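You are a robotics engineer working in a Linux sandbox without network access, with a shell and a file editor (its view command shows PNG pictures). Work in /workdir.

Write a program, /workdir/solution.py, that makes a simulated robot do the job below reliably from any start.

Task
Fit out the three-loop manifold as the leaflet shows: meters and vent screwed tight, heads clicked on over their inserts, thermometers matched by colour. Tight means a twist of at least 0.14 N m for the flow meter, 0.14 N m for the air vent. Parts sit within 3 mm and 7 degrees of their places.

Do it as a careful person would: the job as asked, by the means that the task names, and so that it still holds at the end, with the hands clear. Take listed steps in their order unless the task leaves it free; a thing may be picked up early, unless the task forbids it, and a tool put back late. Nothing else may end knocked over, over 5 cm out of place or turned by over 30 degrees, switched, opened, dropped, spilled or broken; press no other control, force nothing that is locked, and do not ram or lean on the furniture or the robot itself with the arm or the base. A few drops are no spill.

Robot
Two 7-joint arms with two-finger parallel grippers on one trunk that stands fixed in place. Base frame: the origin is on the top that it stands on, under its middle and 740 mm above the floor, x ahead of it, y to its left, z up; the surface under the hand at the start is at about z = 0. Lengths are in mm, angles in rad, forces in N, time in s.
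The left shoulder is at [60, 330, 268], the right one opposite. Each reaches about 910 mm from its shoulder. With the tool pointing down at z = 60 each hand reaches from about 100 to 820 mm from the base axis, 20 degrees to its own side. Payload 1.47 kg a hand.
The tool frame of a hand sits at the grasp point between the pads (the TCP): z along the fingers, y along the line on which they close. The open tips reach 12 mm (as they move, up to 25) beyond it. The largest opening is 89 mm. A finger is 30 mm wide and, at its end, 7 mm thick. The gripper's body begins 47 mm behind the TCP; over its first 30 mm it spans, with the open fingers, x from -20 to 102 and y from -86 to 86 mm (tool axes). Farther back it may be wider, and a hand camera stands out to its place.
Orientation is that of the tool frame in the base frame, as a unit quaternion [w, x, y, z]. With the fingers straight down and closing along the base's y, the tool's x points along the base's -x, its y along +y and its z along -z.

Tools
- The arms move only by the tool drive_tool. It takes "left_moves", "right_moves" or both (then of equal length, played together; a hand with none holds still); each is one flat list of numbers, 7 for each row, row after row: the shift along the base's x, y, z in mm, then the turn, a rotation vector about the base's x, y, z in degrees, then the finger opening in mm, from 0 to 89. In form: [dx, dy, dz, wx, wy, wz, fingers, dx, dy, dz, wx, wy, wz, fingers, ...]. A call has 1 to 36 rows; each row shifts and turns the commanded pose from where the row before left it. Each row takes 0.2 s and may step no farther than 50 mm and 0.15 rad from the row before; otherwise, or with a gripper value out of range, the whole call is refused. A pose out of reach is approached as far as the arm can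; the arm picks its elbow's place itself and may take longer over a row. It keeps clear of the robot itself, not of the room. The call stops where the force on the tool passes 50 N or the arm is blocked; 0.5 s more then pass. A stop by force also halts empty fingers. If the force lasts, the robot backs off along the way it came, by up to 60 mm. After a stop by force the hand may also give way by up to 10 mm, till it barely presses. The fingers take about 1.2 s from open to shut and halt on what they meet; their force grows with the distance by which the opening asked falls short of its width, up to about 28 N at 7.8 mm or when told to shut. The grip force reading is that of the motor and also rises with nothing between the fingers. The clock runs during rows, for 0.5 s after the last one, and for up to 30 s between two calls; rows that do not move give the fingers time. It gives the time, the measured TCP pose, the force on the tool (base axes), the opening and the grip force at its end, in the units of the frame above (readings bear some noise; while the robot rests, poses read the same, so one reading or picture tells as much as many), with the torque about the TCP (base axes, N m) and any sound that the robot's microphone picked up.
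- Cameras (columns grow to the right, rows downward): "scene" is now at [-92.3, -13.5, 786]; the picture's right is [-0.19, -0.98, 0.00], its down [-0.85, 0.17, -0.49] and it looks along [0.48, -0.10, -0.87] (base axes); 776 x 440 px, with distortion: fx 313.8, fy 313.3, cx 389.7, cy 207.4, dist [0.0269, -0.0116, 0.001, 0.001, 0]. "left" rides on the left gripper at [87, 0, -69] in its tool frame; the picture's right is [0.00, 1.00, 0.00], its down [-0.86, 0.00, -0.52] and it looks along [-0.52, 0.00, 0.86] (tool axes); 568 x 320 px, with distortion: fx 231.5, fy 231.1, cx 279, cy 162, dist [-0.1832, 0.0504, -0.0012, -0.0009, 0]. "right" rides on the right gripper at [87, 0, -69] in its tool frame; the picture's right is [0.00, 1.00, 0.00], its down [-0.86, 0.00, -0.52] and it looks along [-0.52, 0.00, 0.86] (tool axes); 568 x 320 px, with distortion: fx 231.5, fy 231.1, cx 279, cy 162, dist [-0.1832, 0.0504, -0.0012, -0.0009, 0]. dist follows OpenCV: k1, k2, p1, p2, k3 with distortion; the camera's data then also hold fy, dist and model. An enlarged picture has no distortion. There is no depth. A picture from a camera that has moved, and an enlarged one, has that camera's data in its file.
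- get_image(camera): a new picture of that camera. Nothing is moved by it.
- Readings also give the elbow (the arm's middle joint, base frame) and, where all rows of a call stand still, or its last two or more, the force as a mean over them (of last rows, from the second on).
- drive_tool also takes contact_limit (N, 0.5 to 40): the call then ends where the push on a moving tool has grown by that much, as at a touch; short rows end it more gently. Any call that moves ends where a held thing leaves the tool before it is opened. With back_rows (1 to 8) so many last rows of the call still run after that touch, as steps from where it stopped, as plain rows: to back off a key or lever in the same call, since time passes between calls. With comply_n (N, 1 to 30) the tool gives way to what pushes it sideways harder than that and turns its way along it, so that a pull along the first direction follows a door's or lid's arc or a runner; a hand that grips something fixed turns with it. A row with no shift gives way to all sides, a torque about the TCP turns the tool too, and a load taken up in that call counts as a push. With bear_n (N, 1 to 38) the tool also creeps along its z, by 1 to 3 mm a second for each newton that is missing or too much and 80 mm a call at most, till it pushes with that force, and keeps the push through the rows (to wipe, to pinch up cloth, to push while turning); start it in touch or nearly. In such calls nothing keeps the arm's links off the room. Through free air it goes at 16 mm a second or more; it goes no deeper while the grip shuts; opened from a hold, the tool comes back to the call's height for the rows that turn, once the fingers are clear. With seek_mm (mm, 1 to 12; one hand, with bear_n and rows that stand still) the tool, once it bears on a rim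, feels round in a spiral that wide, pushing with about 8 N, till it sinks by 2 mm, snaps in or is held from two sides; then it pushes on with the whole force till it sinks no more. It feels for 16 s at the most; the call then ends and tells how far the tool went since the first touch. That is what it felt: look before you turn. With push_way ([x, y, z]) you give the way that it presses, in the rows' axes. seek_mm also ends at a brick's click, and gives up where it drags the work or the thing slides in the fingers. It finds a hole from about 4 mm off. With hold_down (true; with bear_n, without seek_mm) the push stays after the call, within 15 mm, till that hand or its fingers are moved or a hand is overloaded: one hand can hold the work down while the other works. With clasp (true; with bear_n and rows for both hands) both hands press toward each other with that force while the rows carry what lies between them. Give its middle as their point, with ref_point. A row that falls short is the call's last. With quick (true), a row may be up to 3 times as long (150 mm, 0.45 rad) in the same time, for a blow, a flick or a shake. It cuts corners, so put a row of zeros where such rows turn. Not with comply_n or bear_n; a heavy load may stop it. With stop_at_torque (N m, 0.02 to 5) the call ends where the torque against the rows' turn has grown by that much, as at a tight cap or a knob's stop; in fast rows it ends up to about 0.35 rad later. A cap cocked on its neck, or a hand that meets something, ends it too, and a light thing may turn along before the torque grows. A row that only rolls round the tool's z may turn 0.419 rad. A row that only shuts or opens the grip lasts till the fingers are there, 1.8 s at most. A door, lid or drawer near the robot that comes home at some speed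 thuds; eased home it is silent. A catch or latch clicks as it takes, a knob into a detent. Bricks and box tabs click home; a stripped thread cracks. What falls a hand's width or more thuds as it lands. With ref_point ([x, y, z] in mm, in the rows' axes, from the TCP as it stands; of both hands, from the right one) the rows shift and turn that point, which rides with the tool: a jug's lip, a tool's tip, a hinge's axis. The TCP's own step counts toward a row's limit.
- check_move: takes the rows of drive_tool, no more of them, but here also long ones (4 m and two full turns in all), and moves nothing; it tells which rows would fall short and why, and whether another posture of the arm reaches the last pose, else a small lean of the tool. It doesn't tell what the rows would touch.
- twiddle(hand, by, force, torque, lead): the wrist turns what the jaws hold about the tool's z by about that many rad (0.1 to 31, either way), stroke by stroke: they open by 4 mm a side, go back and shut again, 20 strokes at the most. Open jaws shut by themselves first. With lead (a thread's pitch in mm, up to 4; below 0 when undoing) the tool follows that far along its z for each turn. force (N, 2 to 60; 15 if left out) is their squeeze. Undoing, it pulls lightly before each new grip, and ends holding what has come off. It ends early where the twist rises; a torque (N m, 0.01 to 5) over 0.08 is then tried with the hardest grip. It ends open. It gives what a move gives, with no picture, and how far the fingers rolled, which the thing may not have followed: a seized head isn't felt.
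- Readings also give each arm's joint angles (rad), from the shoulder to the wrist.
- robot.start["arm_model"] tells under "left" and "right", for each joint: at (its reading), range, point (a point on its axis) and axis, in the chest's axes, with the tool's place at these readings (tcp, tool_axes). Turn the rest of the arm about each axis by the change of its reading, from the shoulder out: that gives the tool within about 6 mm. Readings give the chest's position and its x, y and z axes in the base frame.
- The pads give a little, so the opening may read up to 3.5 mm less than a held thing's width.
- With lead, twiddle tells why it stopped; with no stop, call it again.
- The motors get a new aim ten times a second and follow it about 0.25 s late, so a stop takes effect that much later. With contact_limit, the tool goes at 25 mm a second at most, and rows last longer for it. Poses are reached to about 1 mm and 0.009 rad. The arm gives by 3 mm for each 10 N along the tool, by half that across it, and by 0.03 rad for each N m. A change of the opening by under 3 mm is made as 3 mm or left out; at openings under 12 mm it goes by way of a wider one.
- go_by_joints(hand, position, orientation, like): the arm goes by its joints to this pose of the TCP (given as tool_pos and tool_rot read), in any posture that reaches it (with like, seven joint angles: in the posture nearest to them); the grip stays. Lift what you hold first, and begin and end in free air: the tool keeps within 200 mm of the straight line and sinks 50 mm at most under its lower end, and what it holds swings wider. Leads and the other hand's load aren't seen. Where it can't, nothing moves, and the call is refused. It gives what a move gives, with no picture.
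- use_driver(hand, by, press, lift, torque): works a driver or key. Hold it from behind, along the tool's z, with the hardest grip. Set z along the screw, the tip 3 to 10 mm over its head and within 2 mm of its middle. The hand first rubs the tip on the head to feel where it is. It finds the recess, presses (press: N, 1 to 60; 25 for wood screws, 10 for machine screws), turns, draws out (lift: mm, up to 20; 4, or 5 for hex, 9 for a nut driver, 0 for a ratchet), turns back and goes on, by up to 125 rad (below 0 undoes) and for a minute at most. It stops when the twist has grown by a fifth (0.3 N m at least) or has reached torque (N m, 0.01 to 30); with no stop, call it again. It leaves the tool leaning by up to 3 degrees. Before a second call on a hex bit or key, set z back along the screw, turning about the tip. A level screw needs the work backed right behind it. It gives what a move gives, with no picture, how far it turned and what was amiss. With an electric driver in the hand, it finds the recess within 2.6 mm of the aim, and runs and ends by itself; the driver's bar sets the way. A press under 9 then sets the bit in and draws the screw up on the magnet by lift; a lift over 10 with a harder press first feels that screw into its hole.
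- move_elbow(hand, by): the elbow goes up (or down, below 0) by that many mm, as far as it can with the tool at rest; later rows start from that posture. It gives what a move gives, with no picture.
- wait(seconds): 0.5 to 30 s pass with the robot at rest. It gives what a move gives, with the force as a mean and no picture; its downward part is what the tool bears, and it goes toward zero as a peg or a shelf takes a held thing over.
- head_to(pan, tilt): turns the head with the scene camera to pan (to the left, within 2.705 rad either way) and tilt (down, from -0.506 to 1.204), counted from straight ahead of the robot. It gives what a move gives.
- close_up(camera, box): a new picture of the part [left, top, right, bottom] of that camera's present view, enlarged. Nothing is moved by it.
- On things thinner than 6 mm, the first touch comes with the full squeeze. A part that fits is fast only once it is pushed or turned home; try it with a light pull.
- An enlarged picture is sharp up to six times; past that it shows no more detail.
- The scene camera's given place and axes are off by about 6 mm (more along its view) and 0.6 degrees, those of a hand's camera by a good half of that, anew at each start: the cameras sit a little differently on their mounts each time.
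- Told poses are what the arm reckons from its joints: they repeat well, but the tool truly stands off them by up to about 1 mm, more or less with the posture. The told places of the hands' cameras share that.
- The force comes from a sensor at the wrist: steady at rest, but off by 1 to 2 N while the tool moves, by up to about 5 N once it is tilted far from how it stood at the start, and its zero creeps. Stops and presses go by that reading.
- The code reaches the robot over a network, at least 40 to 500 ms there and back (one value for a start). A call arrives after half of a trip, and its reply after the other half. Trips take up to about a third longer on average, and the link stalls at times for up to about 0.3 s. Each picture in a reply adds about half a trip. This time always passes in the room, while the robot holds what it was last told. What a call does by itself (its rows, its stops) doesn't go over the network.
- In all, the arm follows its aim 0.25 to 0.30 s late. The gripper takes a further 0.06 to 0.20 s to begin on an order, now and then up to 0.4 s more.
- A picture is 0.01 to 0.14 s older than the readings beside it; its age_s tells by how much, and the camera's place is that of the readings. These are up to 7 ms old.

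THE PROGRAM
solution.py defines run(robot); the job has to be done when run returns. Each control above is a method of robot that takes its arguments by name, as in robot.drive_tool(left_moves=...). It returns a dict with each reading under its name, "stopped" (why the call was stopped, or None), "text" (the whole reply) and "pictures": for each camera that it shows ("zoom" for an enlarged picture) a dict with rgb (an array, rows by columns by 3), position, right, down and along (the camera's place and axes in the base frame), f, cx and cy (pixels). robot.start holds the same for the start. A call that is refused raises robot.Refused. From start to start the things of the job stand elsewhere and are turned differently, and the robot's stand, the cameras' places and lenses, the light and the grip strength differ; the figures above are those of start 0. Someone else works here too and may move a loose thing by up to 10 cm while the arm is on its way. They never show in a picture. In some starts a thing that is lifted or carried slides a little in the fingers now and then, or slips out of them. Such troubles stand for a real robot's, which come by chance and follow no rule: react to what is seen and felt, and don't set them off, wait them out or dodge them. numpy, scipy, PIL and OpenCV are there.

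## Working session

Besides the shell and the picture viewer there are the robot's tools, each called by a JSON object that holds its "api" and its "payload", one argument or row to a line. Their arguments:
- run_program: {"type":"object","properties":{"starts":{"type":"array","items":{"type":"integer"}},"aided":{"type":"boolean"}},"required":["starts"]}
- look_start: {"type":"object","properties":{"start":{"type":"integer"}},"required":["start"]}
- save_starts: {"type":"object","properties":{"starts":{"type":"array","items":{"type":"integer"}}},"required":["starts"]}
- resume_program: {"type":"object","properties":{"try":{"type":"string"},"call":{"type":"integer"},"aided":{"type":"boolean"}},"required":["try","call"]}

Start 0 reads:
t: 0.0
left_tool_pos: [461.7, -27.1, 325.7]
left_tool_rot: [0.0, -0.001, 1.0, 0.0]
left_ft_force: [0.0, 0.0, 0.0]
left_torque: [0.0, 0.0, 0.0]
left_finger_gap: 88.8
left_grip_force: 0.1
left_joint angles: [0.565, 0.211, 0.187, 1.503, -0.04, 1.431, -2.388]
left_elbow: [148.8, 262.2, 543.9]
right_tool_pos: [68.5, -730.2, 306.6]
right_tool_rot: [0.0, 0.0, 1.0, 0.0]
right_ft_force: [0.0, 0.0, 0.0]
right_torque: [0.0, 0.0, 0.0]
right_finger_gap: 88.8
right_grip_force: 0.0
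right_joint angles: [-1.531, -0.267, -0.017, 2.091, -0.005, 1.316, 1.595]
right_elbow: [57.9, -303.9, 564.9]
chest position: [-0.1, -0.1, 268.0]
chest axes: [[1.0, 0.0004, 0.0], [-0.0004, 1.0, 0.0], [0.0, 0.0, 1.0]]
head pan, tilt: [-0.195, 1.054]
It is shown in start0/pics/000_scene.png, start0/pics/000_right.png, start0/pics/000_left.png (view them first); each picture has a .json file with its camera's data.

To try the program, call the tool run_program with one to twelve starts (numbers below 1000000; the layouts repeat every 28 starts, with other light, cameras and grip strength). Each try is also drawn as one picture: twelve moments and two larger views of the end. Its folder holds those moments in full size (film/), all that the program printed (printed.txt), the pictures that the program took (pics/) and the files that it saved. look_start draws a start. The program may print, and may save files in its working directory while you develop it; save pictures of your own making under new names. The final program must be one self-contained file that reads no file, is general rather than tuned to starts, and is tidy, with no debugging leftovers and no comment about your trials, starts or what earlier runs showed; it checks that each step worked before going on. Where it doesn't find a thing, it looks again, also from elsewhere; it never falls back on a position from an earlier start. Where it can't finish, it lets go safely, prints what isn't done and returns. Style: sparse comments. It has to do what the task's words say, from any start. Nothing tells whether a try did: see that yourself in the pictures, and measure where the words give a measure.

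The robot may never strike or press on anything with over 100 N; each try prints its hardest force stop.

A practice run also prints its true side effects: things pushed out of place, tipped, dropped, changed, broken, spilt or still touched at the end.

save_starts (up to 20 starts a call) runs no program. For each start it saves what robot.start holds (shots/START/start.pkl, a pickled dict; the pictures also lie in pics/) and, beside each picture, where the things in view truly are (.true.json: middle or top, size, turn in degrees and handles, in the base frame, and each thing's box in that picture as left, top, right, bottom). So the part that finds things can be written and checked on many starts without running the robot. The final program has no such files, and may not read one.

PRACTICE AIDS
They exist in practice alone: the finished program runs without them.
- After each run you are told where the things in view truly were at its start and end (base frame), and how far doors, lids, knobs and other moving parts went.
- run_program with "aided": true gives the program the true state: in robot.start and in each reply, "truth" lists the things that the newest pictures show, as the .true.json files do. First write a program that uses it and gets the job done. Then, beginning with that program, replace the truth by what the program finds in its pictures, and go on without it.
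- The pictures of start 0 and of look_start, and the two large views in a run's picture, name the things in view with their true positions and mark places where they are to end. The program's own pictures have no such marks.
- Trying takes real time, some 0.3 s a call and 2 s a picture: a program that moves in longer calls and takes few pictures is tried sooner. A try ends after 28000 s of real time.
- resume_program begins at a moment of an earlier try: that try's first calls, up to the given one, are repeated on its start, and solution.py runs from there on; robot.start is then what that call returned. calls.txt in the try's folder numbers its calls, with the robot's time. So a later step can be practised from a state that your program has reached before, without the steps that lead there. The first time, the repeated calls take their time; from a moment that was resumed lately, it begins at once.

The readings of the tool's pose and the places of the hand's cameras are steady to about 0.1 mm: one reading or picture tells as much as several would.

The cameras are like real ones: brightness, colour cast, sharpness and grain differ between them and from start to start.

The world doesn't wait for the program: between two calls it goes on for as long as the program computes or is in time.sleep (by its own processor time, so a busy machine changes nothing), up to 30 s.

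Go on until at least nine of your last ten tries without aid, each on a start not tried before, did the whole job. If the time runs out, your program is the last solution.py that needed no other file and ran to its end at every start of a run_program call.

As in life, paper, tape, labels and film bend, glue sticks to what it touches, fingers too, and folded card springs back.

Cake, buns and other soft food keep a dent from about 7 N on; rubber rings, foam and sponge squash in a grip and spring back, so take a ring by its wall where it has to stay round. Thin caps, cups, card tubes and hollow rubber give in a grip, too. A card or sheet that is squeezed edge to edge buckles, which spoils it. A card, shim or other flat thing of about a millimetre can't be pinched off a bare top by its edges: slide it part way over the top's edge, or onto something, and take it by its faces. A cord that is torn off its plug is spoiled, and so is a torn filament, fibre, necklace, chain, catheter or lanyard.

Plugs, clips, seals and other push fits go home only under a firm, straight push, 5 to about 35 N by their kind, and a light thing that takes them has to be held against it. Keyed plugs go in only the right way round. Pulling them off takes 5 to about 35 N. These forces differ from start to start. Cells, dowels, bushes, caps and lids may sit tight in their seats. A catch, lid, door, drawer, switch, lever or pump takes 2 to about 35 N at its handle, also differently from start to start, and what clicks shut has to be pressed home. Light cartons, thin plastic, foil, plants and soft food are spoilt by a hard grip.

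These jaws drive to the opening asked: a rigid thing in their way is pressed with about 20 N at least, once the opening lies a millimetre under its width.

```bash
cd /workdir; ls -laR . | head -50; cat start0/pics/*.json; nproc; free -g; python3 -c "import cv2, scipy, numpy; print(cv2.__version__, scipy.__version__, numpy.__version__)"
```

```text
.:
total 16
drwxr-xr-x  4 agent agent 4096 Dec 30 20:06 .
drwxr-xr-x 22 root  root  4096 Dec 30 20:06 ..
drwxr-xr-x  2 agent agent 4096 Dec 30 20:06 pics
drwxr-xr-x  3 agent agent 4096 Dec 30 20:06 start0

./pics:
total 8
drwxr-xr-x 2 agent agent 4096 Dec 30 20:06 .
drwxr-xr-x 4 agent agent 4096 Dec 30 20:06 ..

./start0:
total 12
drwxr-xr-x 3 agent agent 4096 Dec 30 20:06 .
drwxr-xr-x 4 agent agent 4096 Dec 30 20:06 ..
drwxr-xr-x 2 agent agent 4096 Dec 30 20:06 pics

./start0/pics:
total 980
drwxr-xr-x 2 agent agent   4096 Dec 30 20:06 .
drwxr-xr-x 3 agent agent   4096 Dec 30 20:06 ..
-rw-r--r-- 1 agent agent    271 Jan  1  1970 000_left.json
-rw-r--r-- 1 agent agent 249331 Jan  1  1970 000_left.png
-rw-r--r-- 1 agent agent    271 Jan  1  1970 000_right.json
-rw-r--r-- 1 agent agent 235847 Jan  1  1970 000_right.png
-rw-r--r-- 1 agent agent    270 Jan  1  1970 000_scene.json
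-rw-r--r-- 1 agent agent 494588 Jan  1  1970 000_scene.png
{"position": [375.6, -27.4, 395.5], "right": [-0.0029, 1.0, 0.001], "down": [0.8562, 0.0019, 0.5167], "along": [0.5167, 0.0024, -0.8562], "f": 231.5, "cx": 279.0, "cy": 162.0, "fy": 231.1, "dist": [-0.1832, 0.0504, -0.0012, -0.0009, 0], "model": "radial", "age_s": 0.034}{"position": [-18.2, -729.7, 375.8], "right": [-0.0023, 1.0, 0.001], "down": [0.8561, 0.0016, 0.5167], "along": [0.5167, 0.002, -0.8562], "f": 231.5, "cx": 279.0, "cy": 162.0, "fy": 231.1, "dist": [-0.1832, 0.0504, -0.0012, -0.0009, 0], "model": "radial", "age_s": 0.031}{"position": [-92.3, -13.5, 786.0], "right": [-0.1945, -0.9809, 0.0], "down": [-0.8532, 0.1692, -0.4934], "along": [0.484, -0.096, -0.8698], "f": 313.8, "cx": 389.7, "cy": 207.4, "fy": 313.3, "dist": [0.0269, -0.0116, 0.001, 0.001, 0], "model": "radial", "age_s": 0.047}2
               total        used        free      shared  buff/cache   available
Mem:               3           0           3           0           0           3
Swap:              0           0           0
4.12.0 1.16.1 2.3.5
```

View /workdir/start0/pics/000_scene.png

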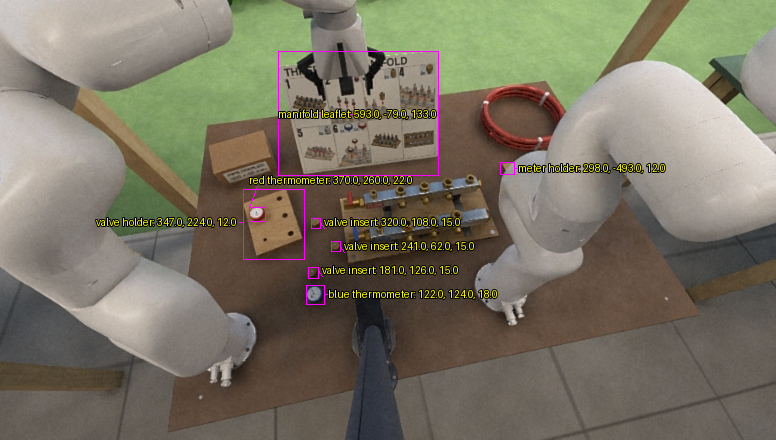

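View /workdir/start0/pics/000_left.png

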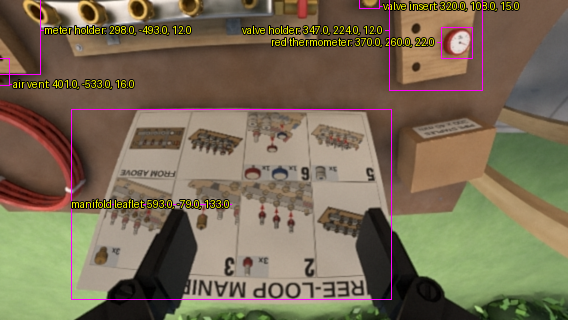

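View /workdir/start0/pics/000_right.png

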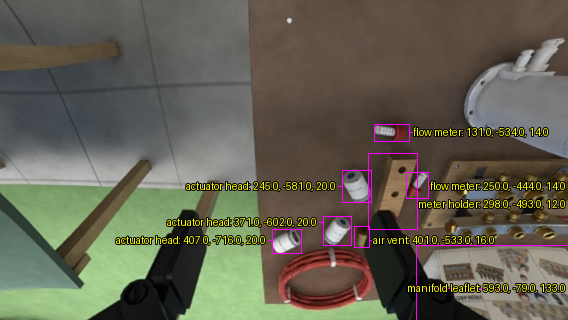

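{"api": "save_starts", "payload": {
  "starts": [0,1,2,3,4,5,6,7,8,9,10,11,12,13,14,15,16,17,18,19]
}}

```text
shots/0: start.pkl, pics/000_scene.true.json, pics/000_right.true.json, pics/000_left.true.json
shots/1: start.pkl, pics/000_scene.true.json, pics/000_right.true.json, pics/000_left.true.json
shots/2: start.pkl, pics/000_scene.true.json, pics/000_right.true.json, pics/000_left.true.json
shots/3: start.pkl, pics/000_scene.true.json, pics/000_right.true.json, pics/000_left.true.json
shots/4: start.pkl, pics/000_scene.true.json, pics/000_right.true.json, pics/000_left.true.json
shots/5: start.pkl, pics/000_scene.true.json, pics/000_right.true.json, pics/000_left.true.json
shots/6: start.pkl, pics/000_scene.true.json, pics/000_right.true.json, pics/000_left.true.json
shots/7: start.pkl, pics/000_scene.true.json, pics/000_right.true.json, pics/000_left.true.json
shots/8: start.pkl, pics/000_scene.true.json, pics/000_right.true.json, pics/000_left.true.json
shots/9: start.pkl, pics/000_scene.true.json, pics/000_right.true.json, pics/000_left.true.json
shots/10: start.pkl, pics/000_scene.true.json, pics/000_right.true.json, pics/000_left.true.json
shots/11: start.pkl, pics/000_scene.true.json, pics/000_right.true.json, pics/000_left.true.json
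shots/12: start.pkl, pics/000_scene.true.json, pics/000_right.true.json, pics/000_left.true.json
shots/13: start.pkl, pics/000_scene.true.json, pics/000_right.true.json, pics/000_left.true.json
shots/14: start.pkl, pics/000_scene.true.json, pics/000_right.true.json, pics/000_left.true.json
shots/15: start.pkl, pics/000_scene.true.json, pics/000_right.true.json, pics/000_left.true.json
shots/16: start.pkl, pics/000_scene.true.json, pics/000_right.true.json, pics/000_left.true.json
shots/17: start.pkl, pics/000_scene.true.json, pics/000_right.true.json, pics/000_left.true.json
shots/18: start.pkl, pics/000_scene.true.json, pics/000_right.true.json, pics/000_left.true.json
shots/19: start.pkl, pics/000_scene.true.json, pics/000_right.true.json, pics/000_left.true.json
```

{"api": "look_start", "payload": {
  "start": 1
}}

```text
t: 0.0
left_tool_pos: [436.6, 502.7, 376.9]
left_tool_rot: [0.002, 0.0, 1.0, 0.0]
left_ft_force: [0.0, 0.0, 0.0]
left_torque: [0.0, 0.0, 0.0]
left_finger_gap: 88.9
left_grip_force: 0.1
left_joint angles: [-0.438, -0.206, 0.007, 1.834, 0.002, 1.51, 2.71]
left_elbow: [52.0, 326.1, 566.0]
right_tool_pos: [388.1, 57.0, 333.8]
right_tool_rot: [-0.002, -0.003, 1.0, 0.001]
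right_ft_force: [0.0, 0.0, 0.0]
right_torque: [0.0, 0.0, 0.0]
right_finger_gap: 88.9
right_grip_force: 0.1
right_joint angles: [0.738, 0.099, 0.136, 1.62, -0.01, 1.424, -2.272]
right_elbow: [115.1, -270.0, 554.0]
chest position: [0.2, 0.1, 267.9]
chest axes: [[1.0, 0.0004, 0.0], [-0.0004, 1.0, 0.0], [0.0, 0.0, 1.0]]
head pan, tilt: [0.291, 1.136]
pictures: runs/002_start1/pics/000_scene.png, runs/002_start1/pics/000_right.png, runs/002_start1/pics/000_left.png
```

```bash
cd /workdir; ls -R shots/0 runs; cat shots/0/pics/000_scene.true.json; echo; cat shots/0/pics/000_right.true.json; echo; cat shots/0/pics/000_left.true.json; python3 -c "
import pickle
d=pickle.load(open('shots/0/start.pkl','rb'))
for k,v in d.items():
    if k=='pictures':
        for c,p in v.items(): print(c,{a:(b if a!='rgb' else b.shape) for a,b in p.items()})
    else: print(k,repr(v))
"
```

```text
runs:
002_start1

runs/002_start1:
pics

runs/002_start1/pics:
000_left.json
000_left.png
000_right.json
000_right.png
000_scene.json
000_scene.png

shots/0:
pics
start.pkl

shots/0/pics:
000_left.json
000_left.png
000_left.true.json
000_right.json
000_right.png
000_right.true.json
000_scene.json
000_scene.png
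000_scene.true.json
{"time_s": 0.0, "things": [{"name": "valve insert", "centre": [181.0, 126.0, 15.0], "size": [23.0, 23.0, 30.0], "yaw": 15.0, "tilt": 0, "foot_top_z": [0.0, 30.0], "box": [308, 267, 318, 278]}, {"name": "valve insert", "centre": [241.0, 62.0, 15.0], "size": [23.0, 23.0, 30.0], "yaw": -57.0, "tilt": 0, "foot_top_z": [0.0, 30.0], "box": [331, 241, 340, 251]}, {"name": "valve insert", "centre": [320.0, 108.0, 15.0], "size": [23.0, 23.0, 30.0], "yaw": 39.0, "tilt": 0, "foot_top_z": [0.0, 30.0], "box": [311, 218, 320, 228]}, {"name": "blue thermometer", "centre": [122.0, 124.0, 18.0], "size": [40.0, 40.0, 35.0], "yaw": -131.0, "tilt": 0, "foot_top_z": [0.0, 35.0], "box": [306, 285, 324, 304]}, {"name": "red thermometer", "centre": [370.0, 260.0, 22.0], "size": [40.0, 40.0, 35.0], "yaw": -77.0, "tilt": 0, "foot_top_z": [4.0, 39.0], "box": [249, 207, 265, 221]}, {"name": "actuator head", "centre": [407.0, -716.0, 20.0], "size": [40.0, 40.0, 54.0], "yaw": -52.0, "tilt": 90, "foot_top_z": [0.0, 40.0]}, {"name": "flow meter", "centre": [131.0, -534.0, 14.0], "size": [28.0, 28.0, 62.0], "yaw": 174.0, "tilt": 90, "foot_top_z": [-6.0, 34.0]}, {"name": "actuator head", "centre": [245.0, -581.0, 20.0], "size": [40.0, 40.0, 54.0], "yaw": -147.0, "tilt": 90, "foot_top_z": [0.0, 40.0]}, {"name": "flow meter", "centre": [250.0, -444.0, 14.0], "size": [28.0, 28.0, 62.0], "yaw": 73.0, "tilt": 90, "foot_top_z": [-2.0, 30.0]}, {"name": "actuator head", "centre": [371.0, -602.0, 20.0], "size": [40.0, 40.0, 54.0], "yaw": 159.0, "tilt": 90, "foot_top_z": [0.0, 40.0]}, {"name": "air vent", "centre": [401.0, -533.0, 16.0], "size": [32.0, 32.0, 60.0], "yaw": -87.0, "tilt": 90, "foot_top_z": [-3.0, 35.0]}, {"name": "manifold leaflet", "centre": [593.0, -79.0, 133.0], "size": [420.0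, 193.0, 265.0], "yaw": -91.0, "tilt": 0, "foot_top_z": [0.0, 265.0], "box": [278, 51, 438, 175]}, {"name": "valve holder", "centre": [347.0, 224.0, 12.0], "size": [120.0, 170.0, 24.0], "yaw": -77.0, "tilt": 0, "foot_top_z": [0.0, 24.0], "box": [243, 189, 304, 259]}, {"name": "meter holder", "centre": [298.0, -493.0, 12.0], "size": [50.0, 230.0, 24.0], "yaw": -88.0, "tilt": 0, "foot_top_z": [0.0, 24.0], "box": [500, 162, 514, 174]}]}
{"time_s": 0.0, "things": [{"name": "valve insert", "centre": [181.0, 126.0, 15.0], "size": [23.0, 23.0, 30.0], "yaw": 15.0, "tilt": 0, "foot_top_z": [0.0, 30.0]}, {"name": "valve insert", "centre": [241.0, 62.0, 15.0], "size": [23.0, 23.0, 30.0], "yaw": -57.0, "tilt": 0, "foot_top_z": [0.0, 30.0]}, {"name": "valve insert", "centre": [320.0, 108.0, 15.0], "size": [23.0, 23.0, 30.0], "yaw": 39.0, "tilt": 0, "foot_top_z": [0.0, 30.0]}, {"name": "blue thermometer", "centre": [122.0, 124.0, 18.0], "size": [40.0, 40.0, 35.0], "yaw": -131.0, "tilt": 0, "foot_top_z": [0.0, 35.0]}, {"name": "red thermometer", "centre": [370.0, 260.0, 22.0], "size": [40.0, 40.0, 35.0], "yaw": -77.0, "tilt": 0, "foot_top_z": [4.0, 39.0]}, {"name": "actuator head", "centre": [407.0, -716.0, 20.0], "size": [40.0, 40.0, 54.0], "yaw": -52.0, "tilt": 90, "foot_top_z": [0.0, 40.0], "box": [272, 229, 301, 253]}, {"name": "flow meter", "centre": [131.0, -534.0, 14.0], "size": [28.0, 28.0, 62.0], "yaw": 174.0, "tilt": 90, "foot_top_z": [-6.0, 34.0], "box": [374, 124, 409, 141]}, {"name": "actuator head", "centre": [245.0, -581.0, 20.0], "size": [40.0, 40.0, 54.0], "yaw": -147.0, "tilt": 90, "foot_top_z": [0.0, 40.0], "box": [342, 170, 371, 202]}, {"name": "flow meter", "centre": [250.0, -444.0, 14.0], "size": [28.0, 28.0, 62.0], "yaw": 73.0, "tilt": 90, "foot_top_z": [-2.0, 30.0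], "box": [406, 172, 428, 198]}, {"name": "actuator head", "centre": [371.0, -602.0, 20.0], "size": [40.0, 40.0, 54.0], "yaw": 159.0, "tilt": 90, "foot_top_z": [0.0, 40.0], "box": [323, 216, 351, 245]}, {"name": "air vent", "centre": [401.0, -533.0, 16.0], "size": [32.0, 32.0, 60.0], "yaw": -87.0, "tilt": 90, "foot_top_z": [-3.0, 35.0], "box": [354, 226, 369, 247]}, {"name": "manifold leaflet", "centre": [593.0, -79.0, 133.0], "size": [420.0, 193.0, 265.0], "yaw": -91.0, "tilt": 0, "foot_top_z": [0.0, 265.0], "box": [416, 245, 589, 335]}, {"name": "valve holder", "centre": [347.0, 224.0, 12.0], "size": [120.0, 170.0, 24.0], "yaw": -77.0, "tilt": 0, "foot_top_z": [0.0, 24.0]}, {"name": "meter holder", "centre": [298.0, -493.0, 12.0], "size": [50.0, 230.0, 24.0], "yaw": -88.0, "tilt": 0, "foot_top_z": [0.0, 24.0], "box": [368, 153, 417, 229]}]}
{"time_s": 0.0, "things": [{"name": "valve insert", "centre": [181.0, 126.0, 15.0], "size": [23.0, 23.0, 30.0], "yaw": 15.0, "tilt": 0, "foot_top_z": [0.0, 30.0]}, {"name": "valve insert", "centre": [241.0, 62.0, 15.0], "size": [23.0, 23.0, 30.0], "yaw": -57.0, "tilt": 0, "foot_top_z": [0.0, 30.0]}, {"name": "valve insert", "centre": [320.0, 108.0, 15.0], "size": [23.0, 23.0, 30.0], "yaw": 39.0, "tilt": 0, "foot_top_z": [0.0, 30.0], "box": [359, -10, 379, 8]}, {"name": "blue thermometer", "centre": [122.0, 124.0, 18.0], "size": [40.0, 40.0, 35.0], "yaw": -131.0, "tilt": 0, "foot_top_z": [0.0, 35.0]}, {"name": "red thermometer", "centre": [370.0, 260.0, 22.0], "size": [40.0, 40.0, 35.0], "yaw": -77.0, "tilt": 0, "foot_top_z": [4.0, 39.0], "box": [441, 27, 472, 58]}, {"name": "actuator head", "centre": [407.0, -716.0, 20.0], "size": [40.0, 40.0, 54.0], "yaw": -52.0, "tilt": 90, "foot_top_z": [0.0, 40.0]}, {"name": "flow meter", "centre":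 [131.0, -534.0, 14.0], "size": [28.0, 28.0, 62.0], "yaw": 174.0, "tilt": 90, "foot_top_z": [-6.0, 34.0]}, {"name": "actuator head", "centre": [245.0, -581.0, 20.0], "size": [40.0, 40.0, 54.0], "yaw": -147.0, "tilt": 90, "foot_top_z": [0.0, 40.0]}, {"name": "flow meter", "centre": [250.0, -444.0, 14.0], "size": [28.0, 28.0, 62.0], "yaw": 73.0, "tilt": 90, "foot_top_z": [-2.0, 30.0]}, {"name": "actuator head", "centre": [371.0, -602.0, 20.0], "size": [40.0, 40.0, 54.0], "yaw": 159.0, "tilt": 90, "foot_top_z": [0.0, 40.0]}, {"name": "air vent", "centre": [401.0, -533.0, 16.0], "size": [32.0, 32.0, 60.0], "yaw": -87.0, "tilt": 90, "foot_top_z": [-3.0, 35.0], "box": [-21, 58, 9, 85]}, {"name": "manifold leaflet", "centre": [593.0, -79.0, 133.0], "size": [420.0, 193.0, 265.0], "yaw": -91.0, "tilt": 0, "foot_top_z": [0.0, 265.0], "box": [71, 109, 391, 299]}, {"name": "valve holder", "centre": [347.0, 224.0, 12.0], "size": [120.0, 170.0, 24.0], "yaw": -77.0, "tilt": 0, "foot_top_z": [0.0, 24.0], "box": [389, -7, 482, 90]}, {"name": "meter holder", "centre": [298.0, -493.0, 12.0], "size": [50.0, 230.0, 24.0], "yaw": -88.0, "tilt": 0, "foot_top_z": [0.0, 24.0], "box": [-35, -15, 40, 74]}]}stopped None
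text 't: 0.0\nleft_tool_pos: [461.7, -27.1, 325.7]\nleft_tool_rot: [0.0, -0.001, 1.0, 0.0]\nleft_ft_force: [0.0, 0.0, 0.0]\nleft_torque: [0.0, 0.0, 0.0]\nleft_finger_gap: 88.8\nleft_grip_force: 0.1\nleft_joint angles: [0.565, 0.211, 0.187, 1.503, -0.04, 1.431, -2.388]\nleft_elbow: [148.8, 262.2, 543.9]\nright_tool_pos: [68.5, -730.2, 306.6]\nright_tool_rot: [0.0, 0.0, 1.0, 0.0]\nright_ft_force: [0.0, 0.0, 0.0]\nright_torque: [0.0, 0.0, 0.0]\nright_finger_gap: 88.8\nright_grip_force: 0.0\nright_joint angles: [-1.531, -0.267, -0.017, 2.091, -0.005, 1.316, 1.595]\nright_elbow: [57.9, -303.9, 564.9]\nchest position: [-0.1, -0.1, 268.0]\nchest axes: [[1.0, 0.0004, 0.0], [-0.0004, 1.0, 0.0], [0.0, 0.0, 1.0]]\nhead pan, tilt: [-0.195, 1.054]'
t 0.0
left_tool_pos [461.7, -27.1, 325.7]
left_tool_rot [0.0, -0.001, 1.0, 0.0]
left_ft_force [0.0, 0.0, 0.0]
left_torque [0.0, 0.0, 0.0]
left_finger_gap 88.8
left_grip_force 0.1
left_joint angles [0.565, 0.211, 0.187, 1.503, -0.04, 1.431, -2.388]
left_elbow [148.8, 262.2, 543.9]
right_tool_pos [68.5, -730.2, 306.6]
right_tool_rot [0.0, 0.0, 1.0, 0.0]
right_ft_force [0.0, 0.0, 0.0]
right_torque [0.0, 0.0, 0.0]
right_finger_gap 88.8
right_grip_force 0.0
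right_joint angles [-1.531, -0.267, -0.017, 2.091, -0.005, 1.316, 1.595]
right_elbow [57.9, -303.9, 564.9]
chest position [-0.1, -0.1, 268.0]
chest axes [[1.0, 0.0004, 0.0], [-0.0004, 1.0, 0.0], [0.0, 0.0, 1.0]]
head pan, tilt [-0.195, 1.054]
scene {'position': array([-92.3, -13.5, 786. ]), 'right': array([-0.1945, -0.9809,  0.    ]), 'down': array([-0.8532,  0.1692, -0.4934]), 'along': array([ 0.484 , -0.096 , -0.8698]), 'f': 313.8, 'cx': 389.7, 'cy': 207.4, 'fy': 313.3, 'dist': array([ 0.0269, -0.0116,  0.001 ,  0.001 ,  0.    ]), 'model': 'radial', 'age_s': 0.047, 'rgb': (440, 776, 3)}
right {'position': array([ -18.2, -729.7,  375.8]), 'right': array([-0.0023,  1.    ,  0.001 ]), 'down': array([0.8561, 0.0016, 0.5167]), 'along': array([ 0.5167,  0.002 , -0.8562]), 'f': 231.5, 'cx': 279.0, 'cy': 162.0, 'fy': 231.1, 'dist': array([-0.1832,  0.0504, -0.0012, -0.0009,  0.    ]), 'model': 'radial', 'age_s': 0.031, 'rgb': (320, 568, 3)}
left {'position': array([375.6, -27.4, 395.5]), 'right': array([-0.0029,  1.    ,  0.001 ]), 'down': array([0.8562, 0.0019, 0.5167]), 'along': array([ 0.5167,  0.0024, -0.8562]), 'f': 231.5, 'cx': 279.0, 'cy': 162.0, 'fy': 231.1, 'dist': array([-0.1832,  0.0504, -0.0012, -0.0009,  0.    ]), 'model': 'radial', 'age_s': 0.034, 'rgb': (320, 568, 3)}
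arm_model {'left': {'at': [0.56531, 0.21118, 0.18692, 1.50343, -0.03927, 1.43134, -2.38726], 'range': [[-3.05433, 3.05433], [-2.02458, 2.05949], [-3.05433, 3.05433], [-0.05236, 3.15905], [-3.05433, 3.05433], [-1.65806, 3.10669], [-3.05433, 3.05433]], 'point': [[60.0, 330.0, 0.0], [60.0, 330.0, 0.0], [111.9, 297.1, 286.5], [149.2, 261.8, 275.7], [406.5, 24.6, 304.6], [406.5, 24.6, 304.6], [461.9, -27.4, 207.5]], 'axis': [[0.0, 0.0, -1.0], [0.5357, 0.8444, 0.0], [-0.177, 0.1123, -0.9778], [0.6798, 0.7324, -0.039], [-0.722, 0.6776, 0.1396], [0.6843, 0.7292, -0.0001], [0.0005, -0.0003, 1.0]], 'slides': [False, False, False, False, False, False, False], 'tcp': [461.8, -27.4, 57.7], 'tool_axes': [[-1.0, -0.0006, 0.0005], [-0.0006, 1.0, 0.0003], [-0.0005, 0.0003, -1.0]]}, 'right': {'at': [-1.53065, -0.26634, -0.01693, 2.0916, -0.00454, 1.3165, 1.59558], 'range': [[-3.05433, 3.05433], [-2.02458, 2.05949], [-3.05433, 3.05433], [-0.05236, 3.15905], [-3.05433, 3.05433], [-1.65806, 3.10669], [-3.05433, 3.05433]], 'point': [[60.0, -330.0, 0.0], [60.0, -330.0, 0.0], [56.9, -253.0, 282.7], [58.0, -303.6, 296.5], [66.5, -654.5, 285.3], [66.5, -654.5, 285.3], [68.4, -730.4, 188.3]], 'axis': [[0.0, 0.0, 1.0], [0.9992, 0.0401, 0.0], [-0.0106, 0.263, 0.9648], [0.9997, 0.0238, 0.0045], [0.0242, -0.9675, -0.2517], [0.9997, 0.025, 0.0], [0.0, 0.0002, -1.0]], 'slides': [False, False, False, False, False, False, False], 'tcp': [68.4, -730.4, 38.5], 'tool_axes': [[-1.0, -0.0002, 0.0], [-0.0002, 1.0, 0.0002], [0.0, 0.0002, -1.0]]}}
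```

View /workdir/runs/002_start1/pics/000_scene.png

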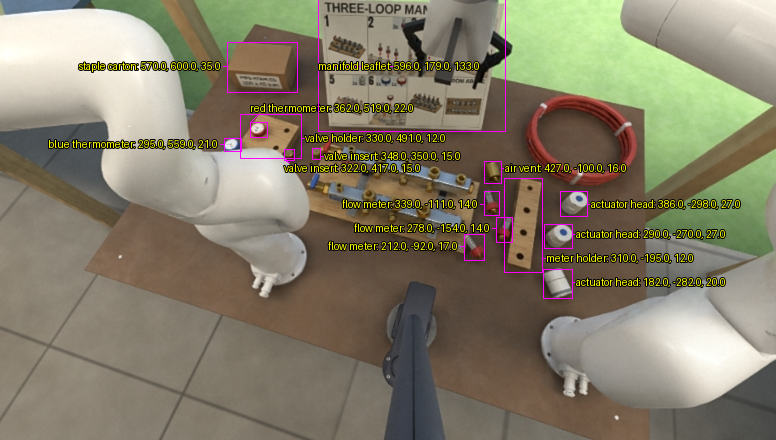

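{"api": "save_starts", "payload": {
  "starts": [20,21,22,23,24,25,26,27]
}}

```text
shots/20: start.pkl, pics/000_scene.true.json, pics/000_right.true.json, pics/000_left.true.json
shots/21: start.pkl, pics/000_scene.true.json, pics/000_right.true.json, pics/000_left.true.json
shots/22: start.pkl, pics/000_scene.true.json, pics/000_right.true.json, pics/000_left.true.json
shots/23: start.pkl, pics/000_scene.true.json, pics/000_right.true.json, pics/000_left.true.json
shots/24: start.pkl, pics/000_scene.true.json, pics/000_right.true.json, pics/000_left.true.json
shots/25: start.pkl, pics/000_scene.true.json, pics/000_right.true.json, pics/000_left.true.json
shots/26: start.pkl, pics/000_scene.true.json, pics/000_right.true.json, pics/000_left.true.json
shots/27: start.pkl, pics/000_scene.true.json, pics/000_right.true.json, pics/000_left.true.json
```

```bash
cd /workdir; cat > tab.py <<'E'
import json,pickle,sys
for s in map(int,sys.argv[1:]):
    d=pickle.load(open(f'shots/{s}/start.pkl','rb'))
    t=json.load(open(f'shots/{s}/pics/000_scene.true.json'))
    print('==',s,d['left_tool_pos'],d['right_tool_pos'],d['text'].split('\n')[-1], d['chest position'])
    for th in sorted(t['things'],key=lambda a:a['name']):
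        print('   ',th['name'],[int(x) for x in th['centre']],int(th['yaw']),th['tilt'],{k:v for k,v in th.items() if k not in('name','centre','yaw','tilt','size','foot_top_z','box')} or '')
E
python3 tab.py 0 1 2 3 4 5 6 7 8 9 10 11 12 13
```

```text
== 0 [461.7, -27.1, 325.7] [68.5, -730.2, 306.6] head pan, tilt: [-0.195, 1.054] [-0.1, -0.1, 268.0]
    actuator head [407, -716, 20] -52 90 
    actuator head [245, -581, 20] -147 90 
    actuator head [371, -602, 20] 159 90 
    air vent [401, -533, 16] -87 90 
    blue thermometer [122, 124, 18] -131 0 
    flow meter [131, -534, 14] 174 90 
    flow meter [250, -444, 14] 73 90 
    manifold leaflet [593, -79, 133] -91 0 
    meter holder [298, -493, 12] -88 0 
    red thermometer [370, 260, 22] -77 0 
    valve holder [347, 224, 12] -77 0 
    valve insert [181, 126, 15] 15 0 
    valve insert [241, 62, 15] -57 0 
    valve insert [320, 108, 15] 39 0 
== 1 [436.6, 502.7, 376.9] [388.1, 57.0, 333.8] head pan, tilt: [0.291, 1.136] [0.2, 0.1, 267.9]
    actuator head [386, -298, 27] -114 0 
    actuator head [290, -270, 27] -95 0 
    actuator head [182, -282, 20] 31 90 
    air vent [427, -100, 16] -154 90 
    blue thermometer [295, 559, 21] -48 6 
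    flow meter [212, -92, 17] -66 82 
    flow meter [278, -154, 14] -100 90 
    flow meter [339, -111, 14] -64 90 
    manifold leaflet [596, 179, 133] -75 0 
    meter holder [310, -195, 12] -90 0 
    red thermometer [362, 519, 22] -94 0 
    staple carton [570, 600, 35] -78 0 
    valve holder [330, 491, 12] -94 0 
    valve insert [322, 417, 15] -115 0 
    valve insert [348, 350, 15] -177 0 
== 2 [344.9, 457.6, 353.6] [316.9, 44.4, 369.2] head pan, tilt: [0.103, 1.166] [0.2, 0.0, 268.0]
    actuator head [401, -252, 27] -116 0 
    actuator head [326, -326, 27] -63 0 
    actuator head [185, -306, 20] -141 90 
    air vent [399, -95, 16] -111 90 
    blue thermometer [262, 572, 20] -37 90 
    flow meter [61, -228, 14] -154 90 
    flow meter [119, -113, 14] -118 90 
    flow meter [170, -138, 14] 121 90 
    manifold leaflet [586, 254, 133] -96 0 
    meter holder [193, -181, 12] -67 0 
    red thermometer [431, 538, 18] 1 0 
    staple carton [570, 600, 35] -78 0 
    valve holder [211, 498, 12] -124 0 
    valve insert [359, 382, 15] 48 0 
    valve insert [433, 382, 15] -176 0 
== 3 [384.9, -73.6, 319.1] [68.9, -730.4, 312.1] head pan, tilt: [-0.269, 1.175] [-0.0, -0.1, 268.0]
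    actuator head [364, -688, 20] 85 90 
    actuator head [188, -632, 20] 175 90 
    actuator head [289, -661, 20] 70 90 
    air vent [337, -489, 16] -173 90 
    blue thermometer [311, 230, 18] 151 0 
    flow meter [132, -529, 13] 126 100 
    flow meter [226, -501, 14] 82 90 
    flow meter [323, -589, 14] 85 90 
    manifold leaflet [500, -147, 133] -86 0 
    meter holder [260, -545, 12] -90 0 
    red thermometer [305, 162, 20] 86 90 
    valve holder [181, 113, 12] -95 0 
    valve insert [67, 96, 12] -33 67 
    valve insert [178, 77, 27] -95 0 
    valve insert [305, 42, 15] -59 0 
== 4 [316.3, -52.1, 383.7] [68.2, -730.6, 346.2] head pan, tilt: [-0.279, 1.098] [0.1, 0.1, 267.9]
    actuator head [364, -649, 20] 158 90 
    actuator head [335, -563, 27] -88 0 
    actuator head [122, -523, 20] -13 90 
    air vent [396, -424, 16] 88 90 
    blue thermometer [163, 170, 18] 116 0 
    flow meter [205, -545, 14] -93 90 
    flow meter [265, -415, 14] -17 90 
    flow meter [328, -451, 14] -104 90 
    manifold leaflet [543, -95, 133] -101 0 
    red thermometer [328, 246, 22] -94 0 
    valve insert [201, 109, 15] 114 0 
    valve insert [275, 76, 15] 158 0 
    valve insert [331, 113, 15] -123 0 
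== 5 [463.0, -2.0, 370.0] [69.0, -730.2, 321.9] head pan, tilt: [-0.524, 1.107] [0.1, 0.3, 267.9]
    actuator head [297, -755, 20] 68 90 
    actuator head [213, -730, 20] 142 90 
    actuator head [111, -652, 20] -3 90 
    air vent [316, -689, 16] 38 90 
    blue thermometer [102, 31, 18] -9 0 
    flow meter [71, -507, 14] 173 90 
    flow meter [197, -441, 14] -96 90 
    flow meter [270, -628, 14] -86 90 
    manifold leaflet [498, -109, 133] -81 0 
    meter holder [270, -491, 12] -97 0 
    red thermometer [238, 231, 18] -20 0 
    staple carton [520, 250, 35] -78 0 
    valve holder [240, 150, 12] -90 0 
    valve insert [173, 73, 15] 113 0 
    valve insert [265, 62, 15] -110 0 
    valve insert [324, 31, 15] 74 157 
== 6 [316.3, -51.6, 387.0] [68.2, -730.4, 293.7] head pan, tilt: [-0.387, 1.117] [-0.2, -0.1, 268.0]
    actuator head [367, -657, 20] 88 90 
    actuator head [274, -668, 27] -72 0 
    actuator head [65, -640, 20] -149 90 
    air vent [358, -502, 16] 95 90 
    blue thermometer [190, 180, 22] -90 0 
    flow meter [116, -476, 14] 0 90 
    flow meter [241, -489, 14] -98 90 
    flow meter [285, -483, 14] -178 90 
    manifold leaflet [530, -205, 133] -109 0 
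    meter holder [260, -545, 12] -90 0 
    red thermometer [270, 180, 22] -90 0 
    valve holder [240, 150, 12] -90 0 
    valve insert [122, 150, 15] -89 0 
    valve insert [208, 8, 15] 83 0 
    valve insert [345, 109, 15] -84 0 
== 7 [387.5, -55.1, 299.5] [68.8, -730.2, 305.7] head pan, tilt: [-0.428, 1.141] [-0.0, -0.1, 268.2]
    actuator head [340, -635, 27] -90 0 
    actuator head [202, -627, 20] -150 90 
    actuator head [-2, -581, 20] -6 90 
    air vent [334, -593, 16] -170 90 
    blue thermometer [62, 180, 18] 85 0 
    flow meter [88, -590, 14] 121 90 
    flow meter [228, -545, 45] -90 0 
    flow meter [272, -483, 14] 61 90 
    manifold leaflet [536, -211, 133] -104 0 
    meter holder [260, -545, 12] -90 0 
    red thermometer [271, 251, 18] 58 0 
    staple carton [520, 250, 35] -78 0 
    valve holder [240, 150, 12] -90 0 
    valve insert [126, 98, 12] -119 67 
    valve insert [226, 46, 15] -104 0 
    valve insert [282, 24, 15] 86 0 
== 8 [462.5, -22.5, 340.0] [68.8, -730.8, 326.0] head pan, tilt: [-0.492, 1.103] [0.1, 0.2, 267.9]
    actuator head [391, -572, 20] -62 90 
    actuator head [320, -643, 20] -2 90 
    actuator head [122, -645, 20] -168 90 
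    air vent [360, -404, 16] -81 89 
    blue thermometer [240, 230, 22] -90 0 
    flow meter [167, -568, 14] 67 90 
    flow meter [152, -391, 13] -94 100 
    flow meter [213, -410, 13] -162 100 
    manifold leaflet [626, -84, 133] -94 0 
    meter holder [203, -448, 12] -102 0 
    red thermometer [446, 248, 18] 169 0 
    valve holder [290, 200, 12] -90 0 
    valve insert [172, 203, 15] -62 0 
    valve insert [285, 104, 11] 180 90 
    valve insert [367, 116, 15] -145 0 
== 9 [456.2, -78.3, 287.9] [68.2, -730.8, 388.8] head pan, tilt: [-0.4, 1.093] [-0.2, -0.1, 268.1]
    actuator head [382, -563, 27] -122 0 
    actuator head [284, -630, 20] 154 90 
    actuator head [161, -572, 20] 62 90 
    air vent [285, -273, 30] 143 84 
    blue thermometer [247, 198, 20] 88 90 
    flow meter [208, -420, 14] 146 90 
    flow meter [293, -438, 13] -93 100 
    flow meter [338, -495, 45] -90 0 
    manifold leaflet [600, -202, 133] -93 0 
    red thermometer [425, 265, 18] -138 0 
    valve holder [359, 136, 12] -96 0 
    valve insert [155, 151, 15] -95 0 
    valve insert [359, 48, 12] -34 80 
    valve insert [488, 92, 15] 69 157 
== 10 [389.0, -47.9, 313.5] [68.5, -730.7, 315.1] head pan, tilt: [-0.574, 1.11] [-0.2, -0.1, 268.1]
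    actuator head [355, -639, 20] 155 90 
    actuator head [255, -668, 20] 141 90 
    actuator head [43, -652, 20] -102 90 
    air vent [376, -448, 16] 42 90 
    blue thermometer [148, 172, 18] -138 0 
    flow meter [157, -478, 14] -94 90 
    flow meter [241, -496, 14] -64 90 
    flow meter [335, -502, 14] -70 90 
    manifold leaflet [570, -82, 133] -87 0 
    meter holder [260, -545, 12] -90 0 
    red thermometer [303, 258, 13] -121 50 
    staple carton [520, 250, 35] -78 0 
    valve holder [301, 178, 12] -106 0 
    valve insert [160, 69, 15] 10 0 
    valve insert [231, 71, 15] -15 0 
    valve insert [408, 85, 11] 73 90 
== 11 [68.4, 730.4, 374.2] [390.1, 29.9, 362.9] head pan, tilt: [0.182, 1.051] [0.1, -0.1, 267.8]
    actuator head [378, -399, 20] 176 90 
    actuator head [262, -354, 20] 2 90 
    actuator head [187, -237, 20] 90 90 
    air vent [396, -282, 16] -158 90 
    blue thermometer [142, 485, 20] -87 90 
    flow meter [160, -110, 14] 49 90 
    flow meter [314, -181, 14] -30 90 
    flow meter [332, -120, 45] -89 0 
    manifold leaflet [638, 157, 133] -95 0 
    meter holder [304, -120, 12] -89 0 
    red thermometer [292, 589, 18] -16 0 
    valve insert [268, 385, 15] 70 0 
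    valve insert [259, 452, 27] -90 0 
    valve insert [407, 432, 15] 51 0 
== 12 [375.8, 518.9, 334.3] [385.3, 67.1, 328.9] head pan, tilt: [0.387, 1.147] [0.2, -0.1, 268.0]
    actuator head [396, -268, 27] -51 0 
    actuator head [277, -268, 20] -158 90 
    actuator head [134, -228, 20] 71 90 
    air vent [377, -124, 16] -92 90 
    flow meter [184, -140, 14] -87 90 
    flow meter [291, -114, 13] -3 100 
    flow meter [332, -167, 45] -88 0 
    manifold leaflet [605, 99, 133] -88 0 
    meter holder [304, -168, 12] -88 0 
    red thermometer [351, 581, 18] -7 0 
    staple carton [570, 600, 35] -78 0 
    valve holder [304, 498, 12] -90 0 
    valve insert [305, 462, 27] -90 0 
    valve insert [382, 400, 15] -15 0 
== 13 [455.7, -81.0, 291.6] [68.7, -730.3, 337.1] head pan, tilt: [-0.501, 1.147] [-0.1, -0.2, 268.1]
    actuator head [334, -684, 20] -10 90 
    actuator head [246, -713, 20] 162 90 
    actuator head [119, -704, 20] 108 90 
    air vent [256, -608, 16] -152 90 
    blue thermometer [98, 157, 18] -114 0 
    flow meter [99, -581, 14] 71 90 
    flow meter [153, -631, 13] 1 100 
    flow meter [261, -462, 14] -140 90 
    manifold leaflet [593, -174, 133] -87 0 
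    meter holder [261, -535, 12] -88 0 
    red thermometer [213, 251, 20] 6 90 
    staple carton [520, 250, 35] -78 0 
    valve holder [253, 161, 12] -89 0 
    valve insert [176, 25, 15] -32 0 
    valve insert [254, 125, 27] -89 0 
    valve insert [354, 108, 15] -109 0 
```

```bash
cd /workdir; python3 tab.py 14 15 16 17 18 19 20 21 22 23 24 25 26 27
```

```text
== 14 [462.5, -20.3, 292.2] [67.8, -730.5, 357.5] head pan, tilt: [-0.478, 1.072] [0.1, -0.0, 267.9]
    actuator head [332, -601, 20] -104 90 
    actuator head [223, -727, 20] -128 90 
    actuator head [105, -636, 20] 48 90 
    air vent [354, -406, 16] -124 90 
    blue thermometer [262, 231, 22] -91 0 
    flow meter [144, -535, 14] 137 90 
    flow meter [266, -439, 45] -100 0 
    flow meter [310, -494, 14] -108 90 
    manifold leaflet [564, -73, 133] -90 0 
    red thermometer [427, 195, 20] -87 90 
    staple carton [570, 300, 35] -78 0 
    valve holder [311, 200, 12] -91 0 
    valve insert [211, 68, 15] 79 0 
    valve insert [269, 74, 15] -156 0 
    valve insert [361, 89, 15] 177 157 
== 15 [68.4, 730.4, 362.8] [388.8, 48.5, 334.5] head pan, tilt: [0.298, 1.127] [0.1, 0.0, 268.0]
    actuator head [383, -389, 20] 81 90 
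    actuator head [292, -247, 20] -160 90 
    actuator head [265, -323, 20] -145 90 
    air vent [350, -134, 44] -87 0 
    blue thermometer [69, 533, 18] -65 0 
    flow meter [143, -211, 14] 103 90 
    flow meter [227, -141, 45] -87 0 
    flow meter [245, -102, 14] -96 90 
    manifold leaflet [601, 212, 133] -77 0 
    meter holder [259, -139, 12] -87 0 
    red thermometer [240, 605, 21] 107 4 
    valve insert [126, 456, 15] -29 0 
    valve insert [190, 391, 15] 68 0 
    valve insert [297, 474, 15] -65 0 
== 16 [345.0, 463.4, 345.3] [390.1, 36.2, 347.3] head pan, tilt: [0.328, 1.164] [-0.1, 0.0, 268.1]
    actuator head [402, -302, 20] -59 90 
    actuator head [288, -310, 27] -69 0 
    actuator head [113, -233, 20] -101 90 
    air vent [401, -122, 16] -77 90 
    blue thermometer [231, 611, 18] -139 0 
    flow meter [162, -118, 14] -175 90 
    flow meter [223, -131, 14] 36 90 
    flow meter [273, -130, 14] 53 90 
    manifold leaflet [523, 167, 133] -87 0 
    meter holder [323, -185, 12] -85 0 
    red thermometer [323, 586, 18] 6 0 
    staple carton [570, 600, 35] -78 0 
    valve holder [290, 500, 12] -90 0 
    valve insert [290, 464, 27] -90 0 
    valve insert [326, 419, 15] 165 0 
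== 17 [360.7, 431.9, 356.6] [462.9, -4.8, 352.0] head pan, tilt: [0.161, 1.066] [-0.0, 0.1, 267.7]
    actuator head [385, -338, 20] 155 90 
    actuator head [307, -423, 20] 94 90 
    actuator head [240, -315, 20] -69 90 
    air vent [359, -125, 28] 24 88 
    blue thermometer [228, 549, 20] -176 90 
    flow meter [207, -143, 14] 80 90 
    flow meter [268, -190, 45] -79 0 
    flow meter [327, -179, 45] -79 0 
    manifold leaflet [541, 17, 133] -89 0 
    meter holder [299, -184, 12] -79 0 
    red thermometer [424, 542, 18] 57 0 
    staple carton [570, 550, 35] -78 0 
    valve holder [290, 450, 12] -90 0 
    valve insert [287, 363, 15] 41 0 
    valve insert [409, 446, 15] 50 0 
== 18 [391.7, -5.6, 388.1] [337.2, -495.4, 382.1] head pan, tilt: [-0.321, 1.068] [-0.0, 0.2, 268.0]
    actuator head [335, -652, 20] -169 90 
    actuator head [394, -584, 20] -179 90 
    actuator head [177, -552, 20] -128 90 
    air vent [373, -397, 17] -160 93 
    blue thermometer [279, 332, 18] 61 0 
    flow meter [243, -388, 17] -59 81 
    flow meter [328, -407, 13] -16 101 
    manifold leaflet [580, -103, 133] -88 0 
    meter holder [283, -489, 12] -93 0 
    red thermometer [409, 208, 20] 93 90 
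    valve holder [290, 200, 12] -90 0 
    valve insert [195, 123, 15] 93 0 
    valve insert [272, 101, 15] 150 0 
    valve insert [360, 80, 15] -35 0 
== 19 [461.4, -32.7, 292.0] [69.1, -730.2, 328.5] head pan, tilt: [-0.412, 1.134] [0.0, 0.1, 267.9]
    actuator head [257, -707, 20] -66 90 
    actuator head [358, -622, 27] -67 0 
    actuator head [55, -619, 20] 97 90 
    air vent [333, -498, 16] -170 90 
    blue thermometer [127, 185, 22] -81 0 
    flow meter [75, -522, 14] 120 90 
    flow meter [220, -484, 14] -138 90 
    flow meter [284, -595, 14] -81 90 
    manifold leaflet [505, -143, 133] -94 0 
    meter holder [260, -545, 12] -90 0 
    red thermometer [342, 181, 18] 164 0 
    staple carton [520, 250, 35] -78 0 
    valve holder [181, 163, 12] -81 0 
    valve insert [199, 14, 15] 116 0 
    valve insert [222, 64, 15] -151 0 
    valve insert [237, -117, 27] -176 0 
== 20 [318.7, -32.5, 368.0] [68.6, -730.4, 290.4] head pan, tilt: [-0.393, 1.07] [-0.1, 0.0, 267.9]
    actuator head [356, -633, 20] 9 90 
    actuator head [272, -662, 20] 146 90 
    actuator head [47, -612, 20] 83 90 
    air vent [351, -545, 44] -90 0 
    blue thermometer [247, 149, 22] -89 0 
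    flow meter [100, -497, 14] -45 90 
    flow meter [257, -487, 13] -18 101 
    flow meter [316, -476, 14] -46 90 
    manifold leaflet [497, -228, 133] -95 0 
    meter holder [260, -545, 12] -90 0 
    red thermometer [327, 151, 22] -89 0 
    valve holder [297, 120, 12] -89 0 
    valve insert [128, 41, 15] 14 0 
    valve insert [208, -2, 15] 29 0 
    valve insert [294, -6, 15] -43 0 
== 21 [463.2, -6.8, 357.8] [68.7, -730.5, 389.8] head pan, tilt: [-0.265, 1.164] [-0.1, 0.1, 268.0]
    actuator head [411, -590, 27] -101 0 
    actuator head [305, -563, 27] -85 0 
    actuator head [177, -612, 20] -55 90 
    air vent [393, -424, 16] -145 90 
    blue thermometer [34, 157, 18] -139 0 
    flow meter [184, -435, 13] 0 100 
    flow meter [233, -445, 13] 144 100 
    flow meter [321, -392, 17] -122 82 
    manifold leaflet [595, -47, 133] -75 0 
    red thermometer [251, 337, 18] -155 0 
    valve holder [321, 191, 12] -100 0 
    valve insert [159, 156, 15] 2 0 
    valve insert [314, 156, 27] -100 0 
    valve insert [438, 163, 11] -99 90 
== 22 [432.6, 454.0, 344.8] [389.6, 40.1, 283.0] head pan, tilt: [0.431, 1.138] [0.1, 0.1, 267.9]
    actuator head [401, -277, 20] -78 90 
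    actuator head [300, -270, 20] -18 90 
    actuator head [188, -300, 20] -52 90 
    air vent [360, -100, 16] 172 90 
    flow meter [234, -94, 14] 93 90 
    flow meter [254, -190, 45] -91 0 
    flow meter [309, -116, 14] -27 90 
    manifold leaflet [564, 134, 133] -81 0 
    meter holder [286, -190, 12] -91 0 
    red thermometer [390, 547, 22] -83 0 
    staple carton [570, 600, 35] -78 0 
    valve holder [364, 514, 12] -83 0 
    valve insert [368, 478, 27] -83 0 
    valve insert [316, 395, 15] 151 0 
== 23 [352.5, 300.0, 347.3] [319.8, -24.0, 365.7] head pan, tilt: [0.099, 1.131] [-0.0, 0.1, 268.2]
    actuator head [322, -262, 27] -96 0 
    actuator head [341, -356, 20] 23 90 
    actuator head [248, -362, 20] -109 90 
    air vent [382, -88, 29] 125 93 
    blue thermometer [263, 590, 20] -3 90 
    flow meter [140, -237, 14] -168 90 
    flow meter [239, -189, 14] 82 90 
    flow meter [314, -99, 14] 85 90 
    manifold leaflet [606, 173, 133] -81 0 
    meter holder [280, -147, 12] -86 0 
    red thermometer [385, 632, 18] -92 0 
    valve holder [290, 500, 12] -90 0 
    valve insert [259, 413, 15] -17 0 
    valve insert [304, 428, 15] 89 0 
    valve insert [404, 503, 15] 66 0 
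== 24 [68.0, 730.7, 363.7] [433.7, -330.2, 357.3] head pan, tilt: [0.23, 1.101] [0.0, -0.0, 268.0]
    actuator head [380, -275, 20] 100 90 
    actuator head [292, -296, 20] 0 90 
    actuator head [172, -338, 20] -63 90 
    air vent [348, -73, 28] 87 90 
    blue thermometer [117, 556, 18] -100 0 
    flow meter [172, -104, 13] -21 101 
    flow meter [269, -180, 13] -134 100 
    flow meter [303, -131, 45] -80 0 
    meter holder [275, -136, 12] -80 0 
    pipe coil [590, -300, 24] -90 0 
    red thermometer [254, 632, 18] 78 0 
    valve insert [223, 412, 15] -177 0 
    valve insert [290, 464, 27] -90 0 
    valve insert [403, 513, 15] -71 0 
== 25 [68.3, 730.5, 285.2] [462.7, 8.0, 334.5] head pan, tilt: [0.344, 1.143] [0.1, 0.1, 268.0]
    actuator head [398, -269, 20] -139 90 
    actuator head [312, -310, 20] 93 90 
    actuator head [82, -209, 20] -12 90 
    air vent [363, -103, 16] -118 90 
    blue thermometer [156, 596, 18] 52 0 
    flow meter [252, -89, 14] -90 90 
    flow meter [317, -110, 14] -20 90 
    flow meter [324, -185, 45] -93 0 
    manifold leaflet [604, 64, 133] -94 0 
    meter holder [296, -183, 12] -93 0 
    red thermometer [323, 550, 22] -65 0 
    valve holder [308, 510, 12] -65 0 
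    valve insert [142, 439, 15] -72 0 
    valve insert [261, 372, 15] 90 0 
    valve insert [324, 360, 15] -102 0 
== 26 [463.5, -5.1, 355.2] [68.4, -730.5, 368.2] head pan, tilt: [-0.443, 1.161] [0.0, 0.1, 268.0]
    actuator head [341, -651, 20] 9 90 
    actuator head [190, -660, 20] 167 90 
    actuator head [11, -612, 20] 17 90 
    air vent [355, -498, 16] -173 90 
    blue thermometer [89, 182, 18] -113 0 
    flow meter [94, -535, 14] 89 90 
    flow meter [241, -463, 14] -162 90 
    flow meter [324, -596, 14] -75 90 
    manifold leaflet [573, -164, 133] -97 0 
    meter holder [260, -545, 12] -90 0 
    red thermometer [380, 224, 18] 126 0 
    staple carton [520, 250, 35] -78 0 
    valve holder [240, 150, 12] -90 0 
    valve insert [142, 63, 15] 120 0 
    valve insert [230, 69, 15] 92 0 
    valve insert [342, 99, 15] 142 0 
== 27 [384.4, -73.5, 357.0] [68.7, -730.4, 329.6] head pan, tilt: [-0.255, 1.091] [0.0, 0.1, 268.0]
    actuator head [410, -591, 20] 63 90 
    actuator head [325, -566, 20] 133 90 
    actuator head [175, -653, 20] 80 90 
    air vent [453, -411, 16] -137 90 
    blue thermometer [180, 183, 18] -156 0 
    flow meter [176, -546, 14] -119 90 
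    flow meter [297, -414, 14] 15 90 
    flow meter [377, -415, 14] 164 90 
    manifold leaflet [624, -222, 133] -91 0 
    red thermometer [367, 356, 18] -170 0 
    valve holder [394, 117, 12] -89 0 
    valve insert [334, 80, 27] -89 0 
    valve insert [394, 81, 27] -89 0 
    valve insert [396, 210, 15] 158 0 
```

```bash
cd /workdir; cat > solution.py <<'E'
import numpy as np
def run(robot):
    r=robot.start
    print(r['text'])
    # move left hand out of the way and look at the leaflet
    rows=[]
    for i in range(8): rows+=[-25,50*0.8,0,0,0,0,89]
    r=robot.drive_tool(left_moves=rows); print(r['text']); print(r.keys(), list(r['pictures']))
    r=robot.head_to(pan=-0.1,tilt=0.8); print(r['text'])
    r=robot.get_image(camera='scene')
    print(r['text'])
    for box in ([280,100,520,280],[300,130,410,200],[390,130,500,200],[300,190,410,260],[390,190,500,260],[320,250,540,380]):
        r=robot.close_up(camera='scene',box=box); print(r['text'], {k:(v if k!='rgb' else v.shape) for k,v in r['pictures']['zoom'].items()})
E
```

```text
(no output)
```

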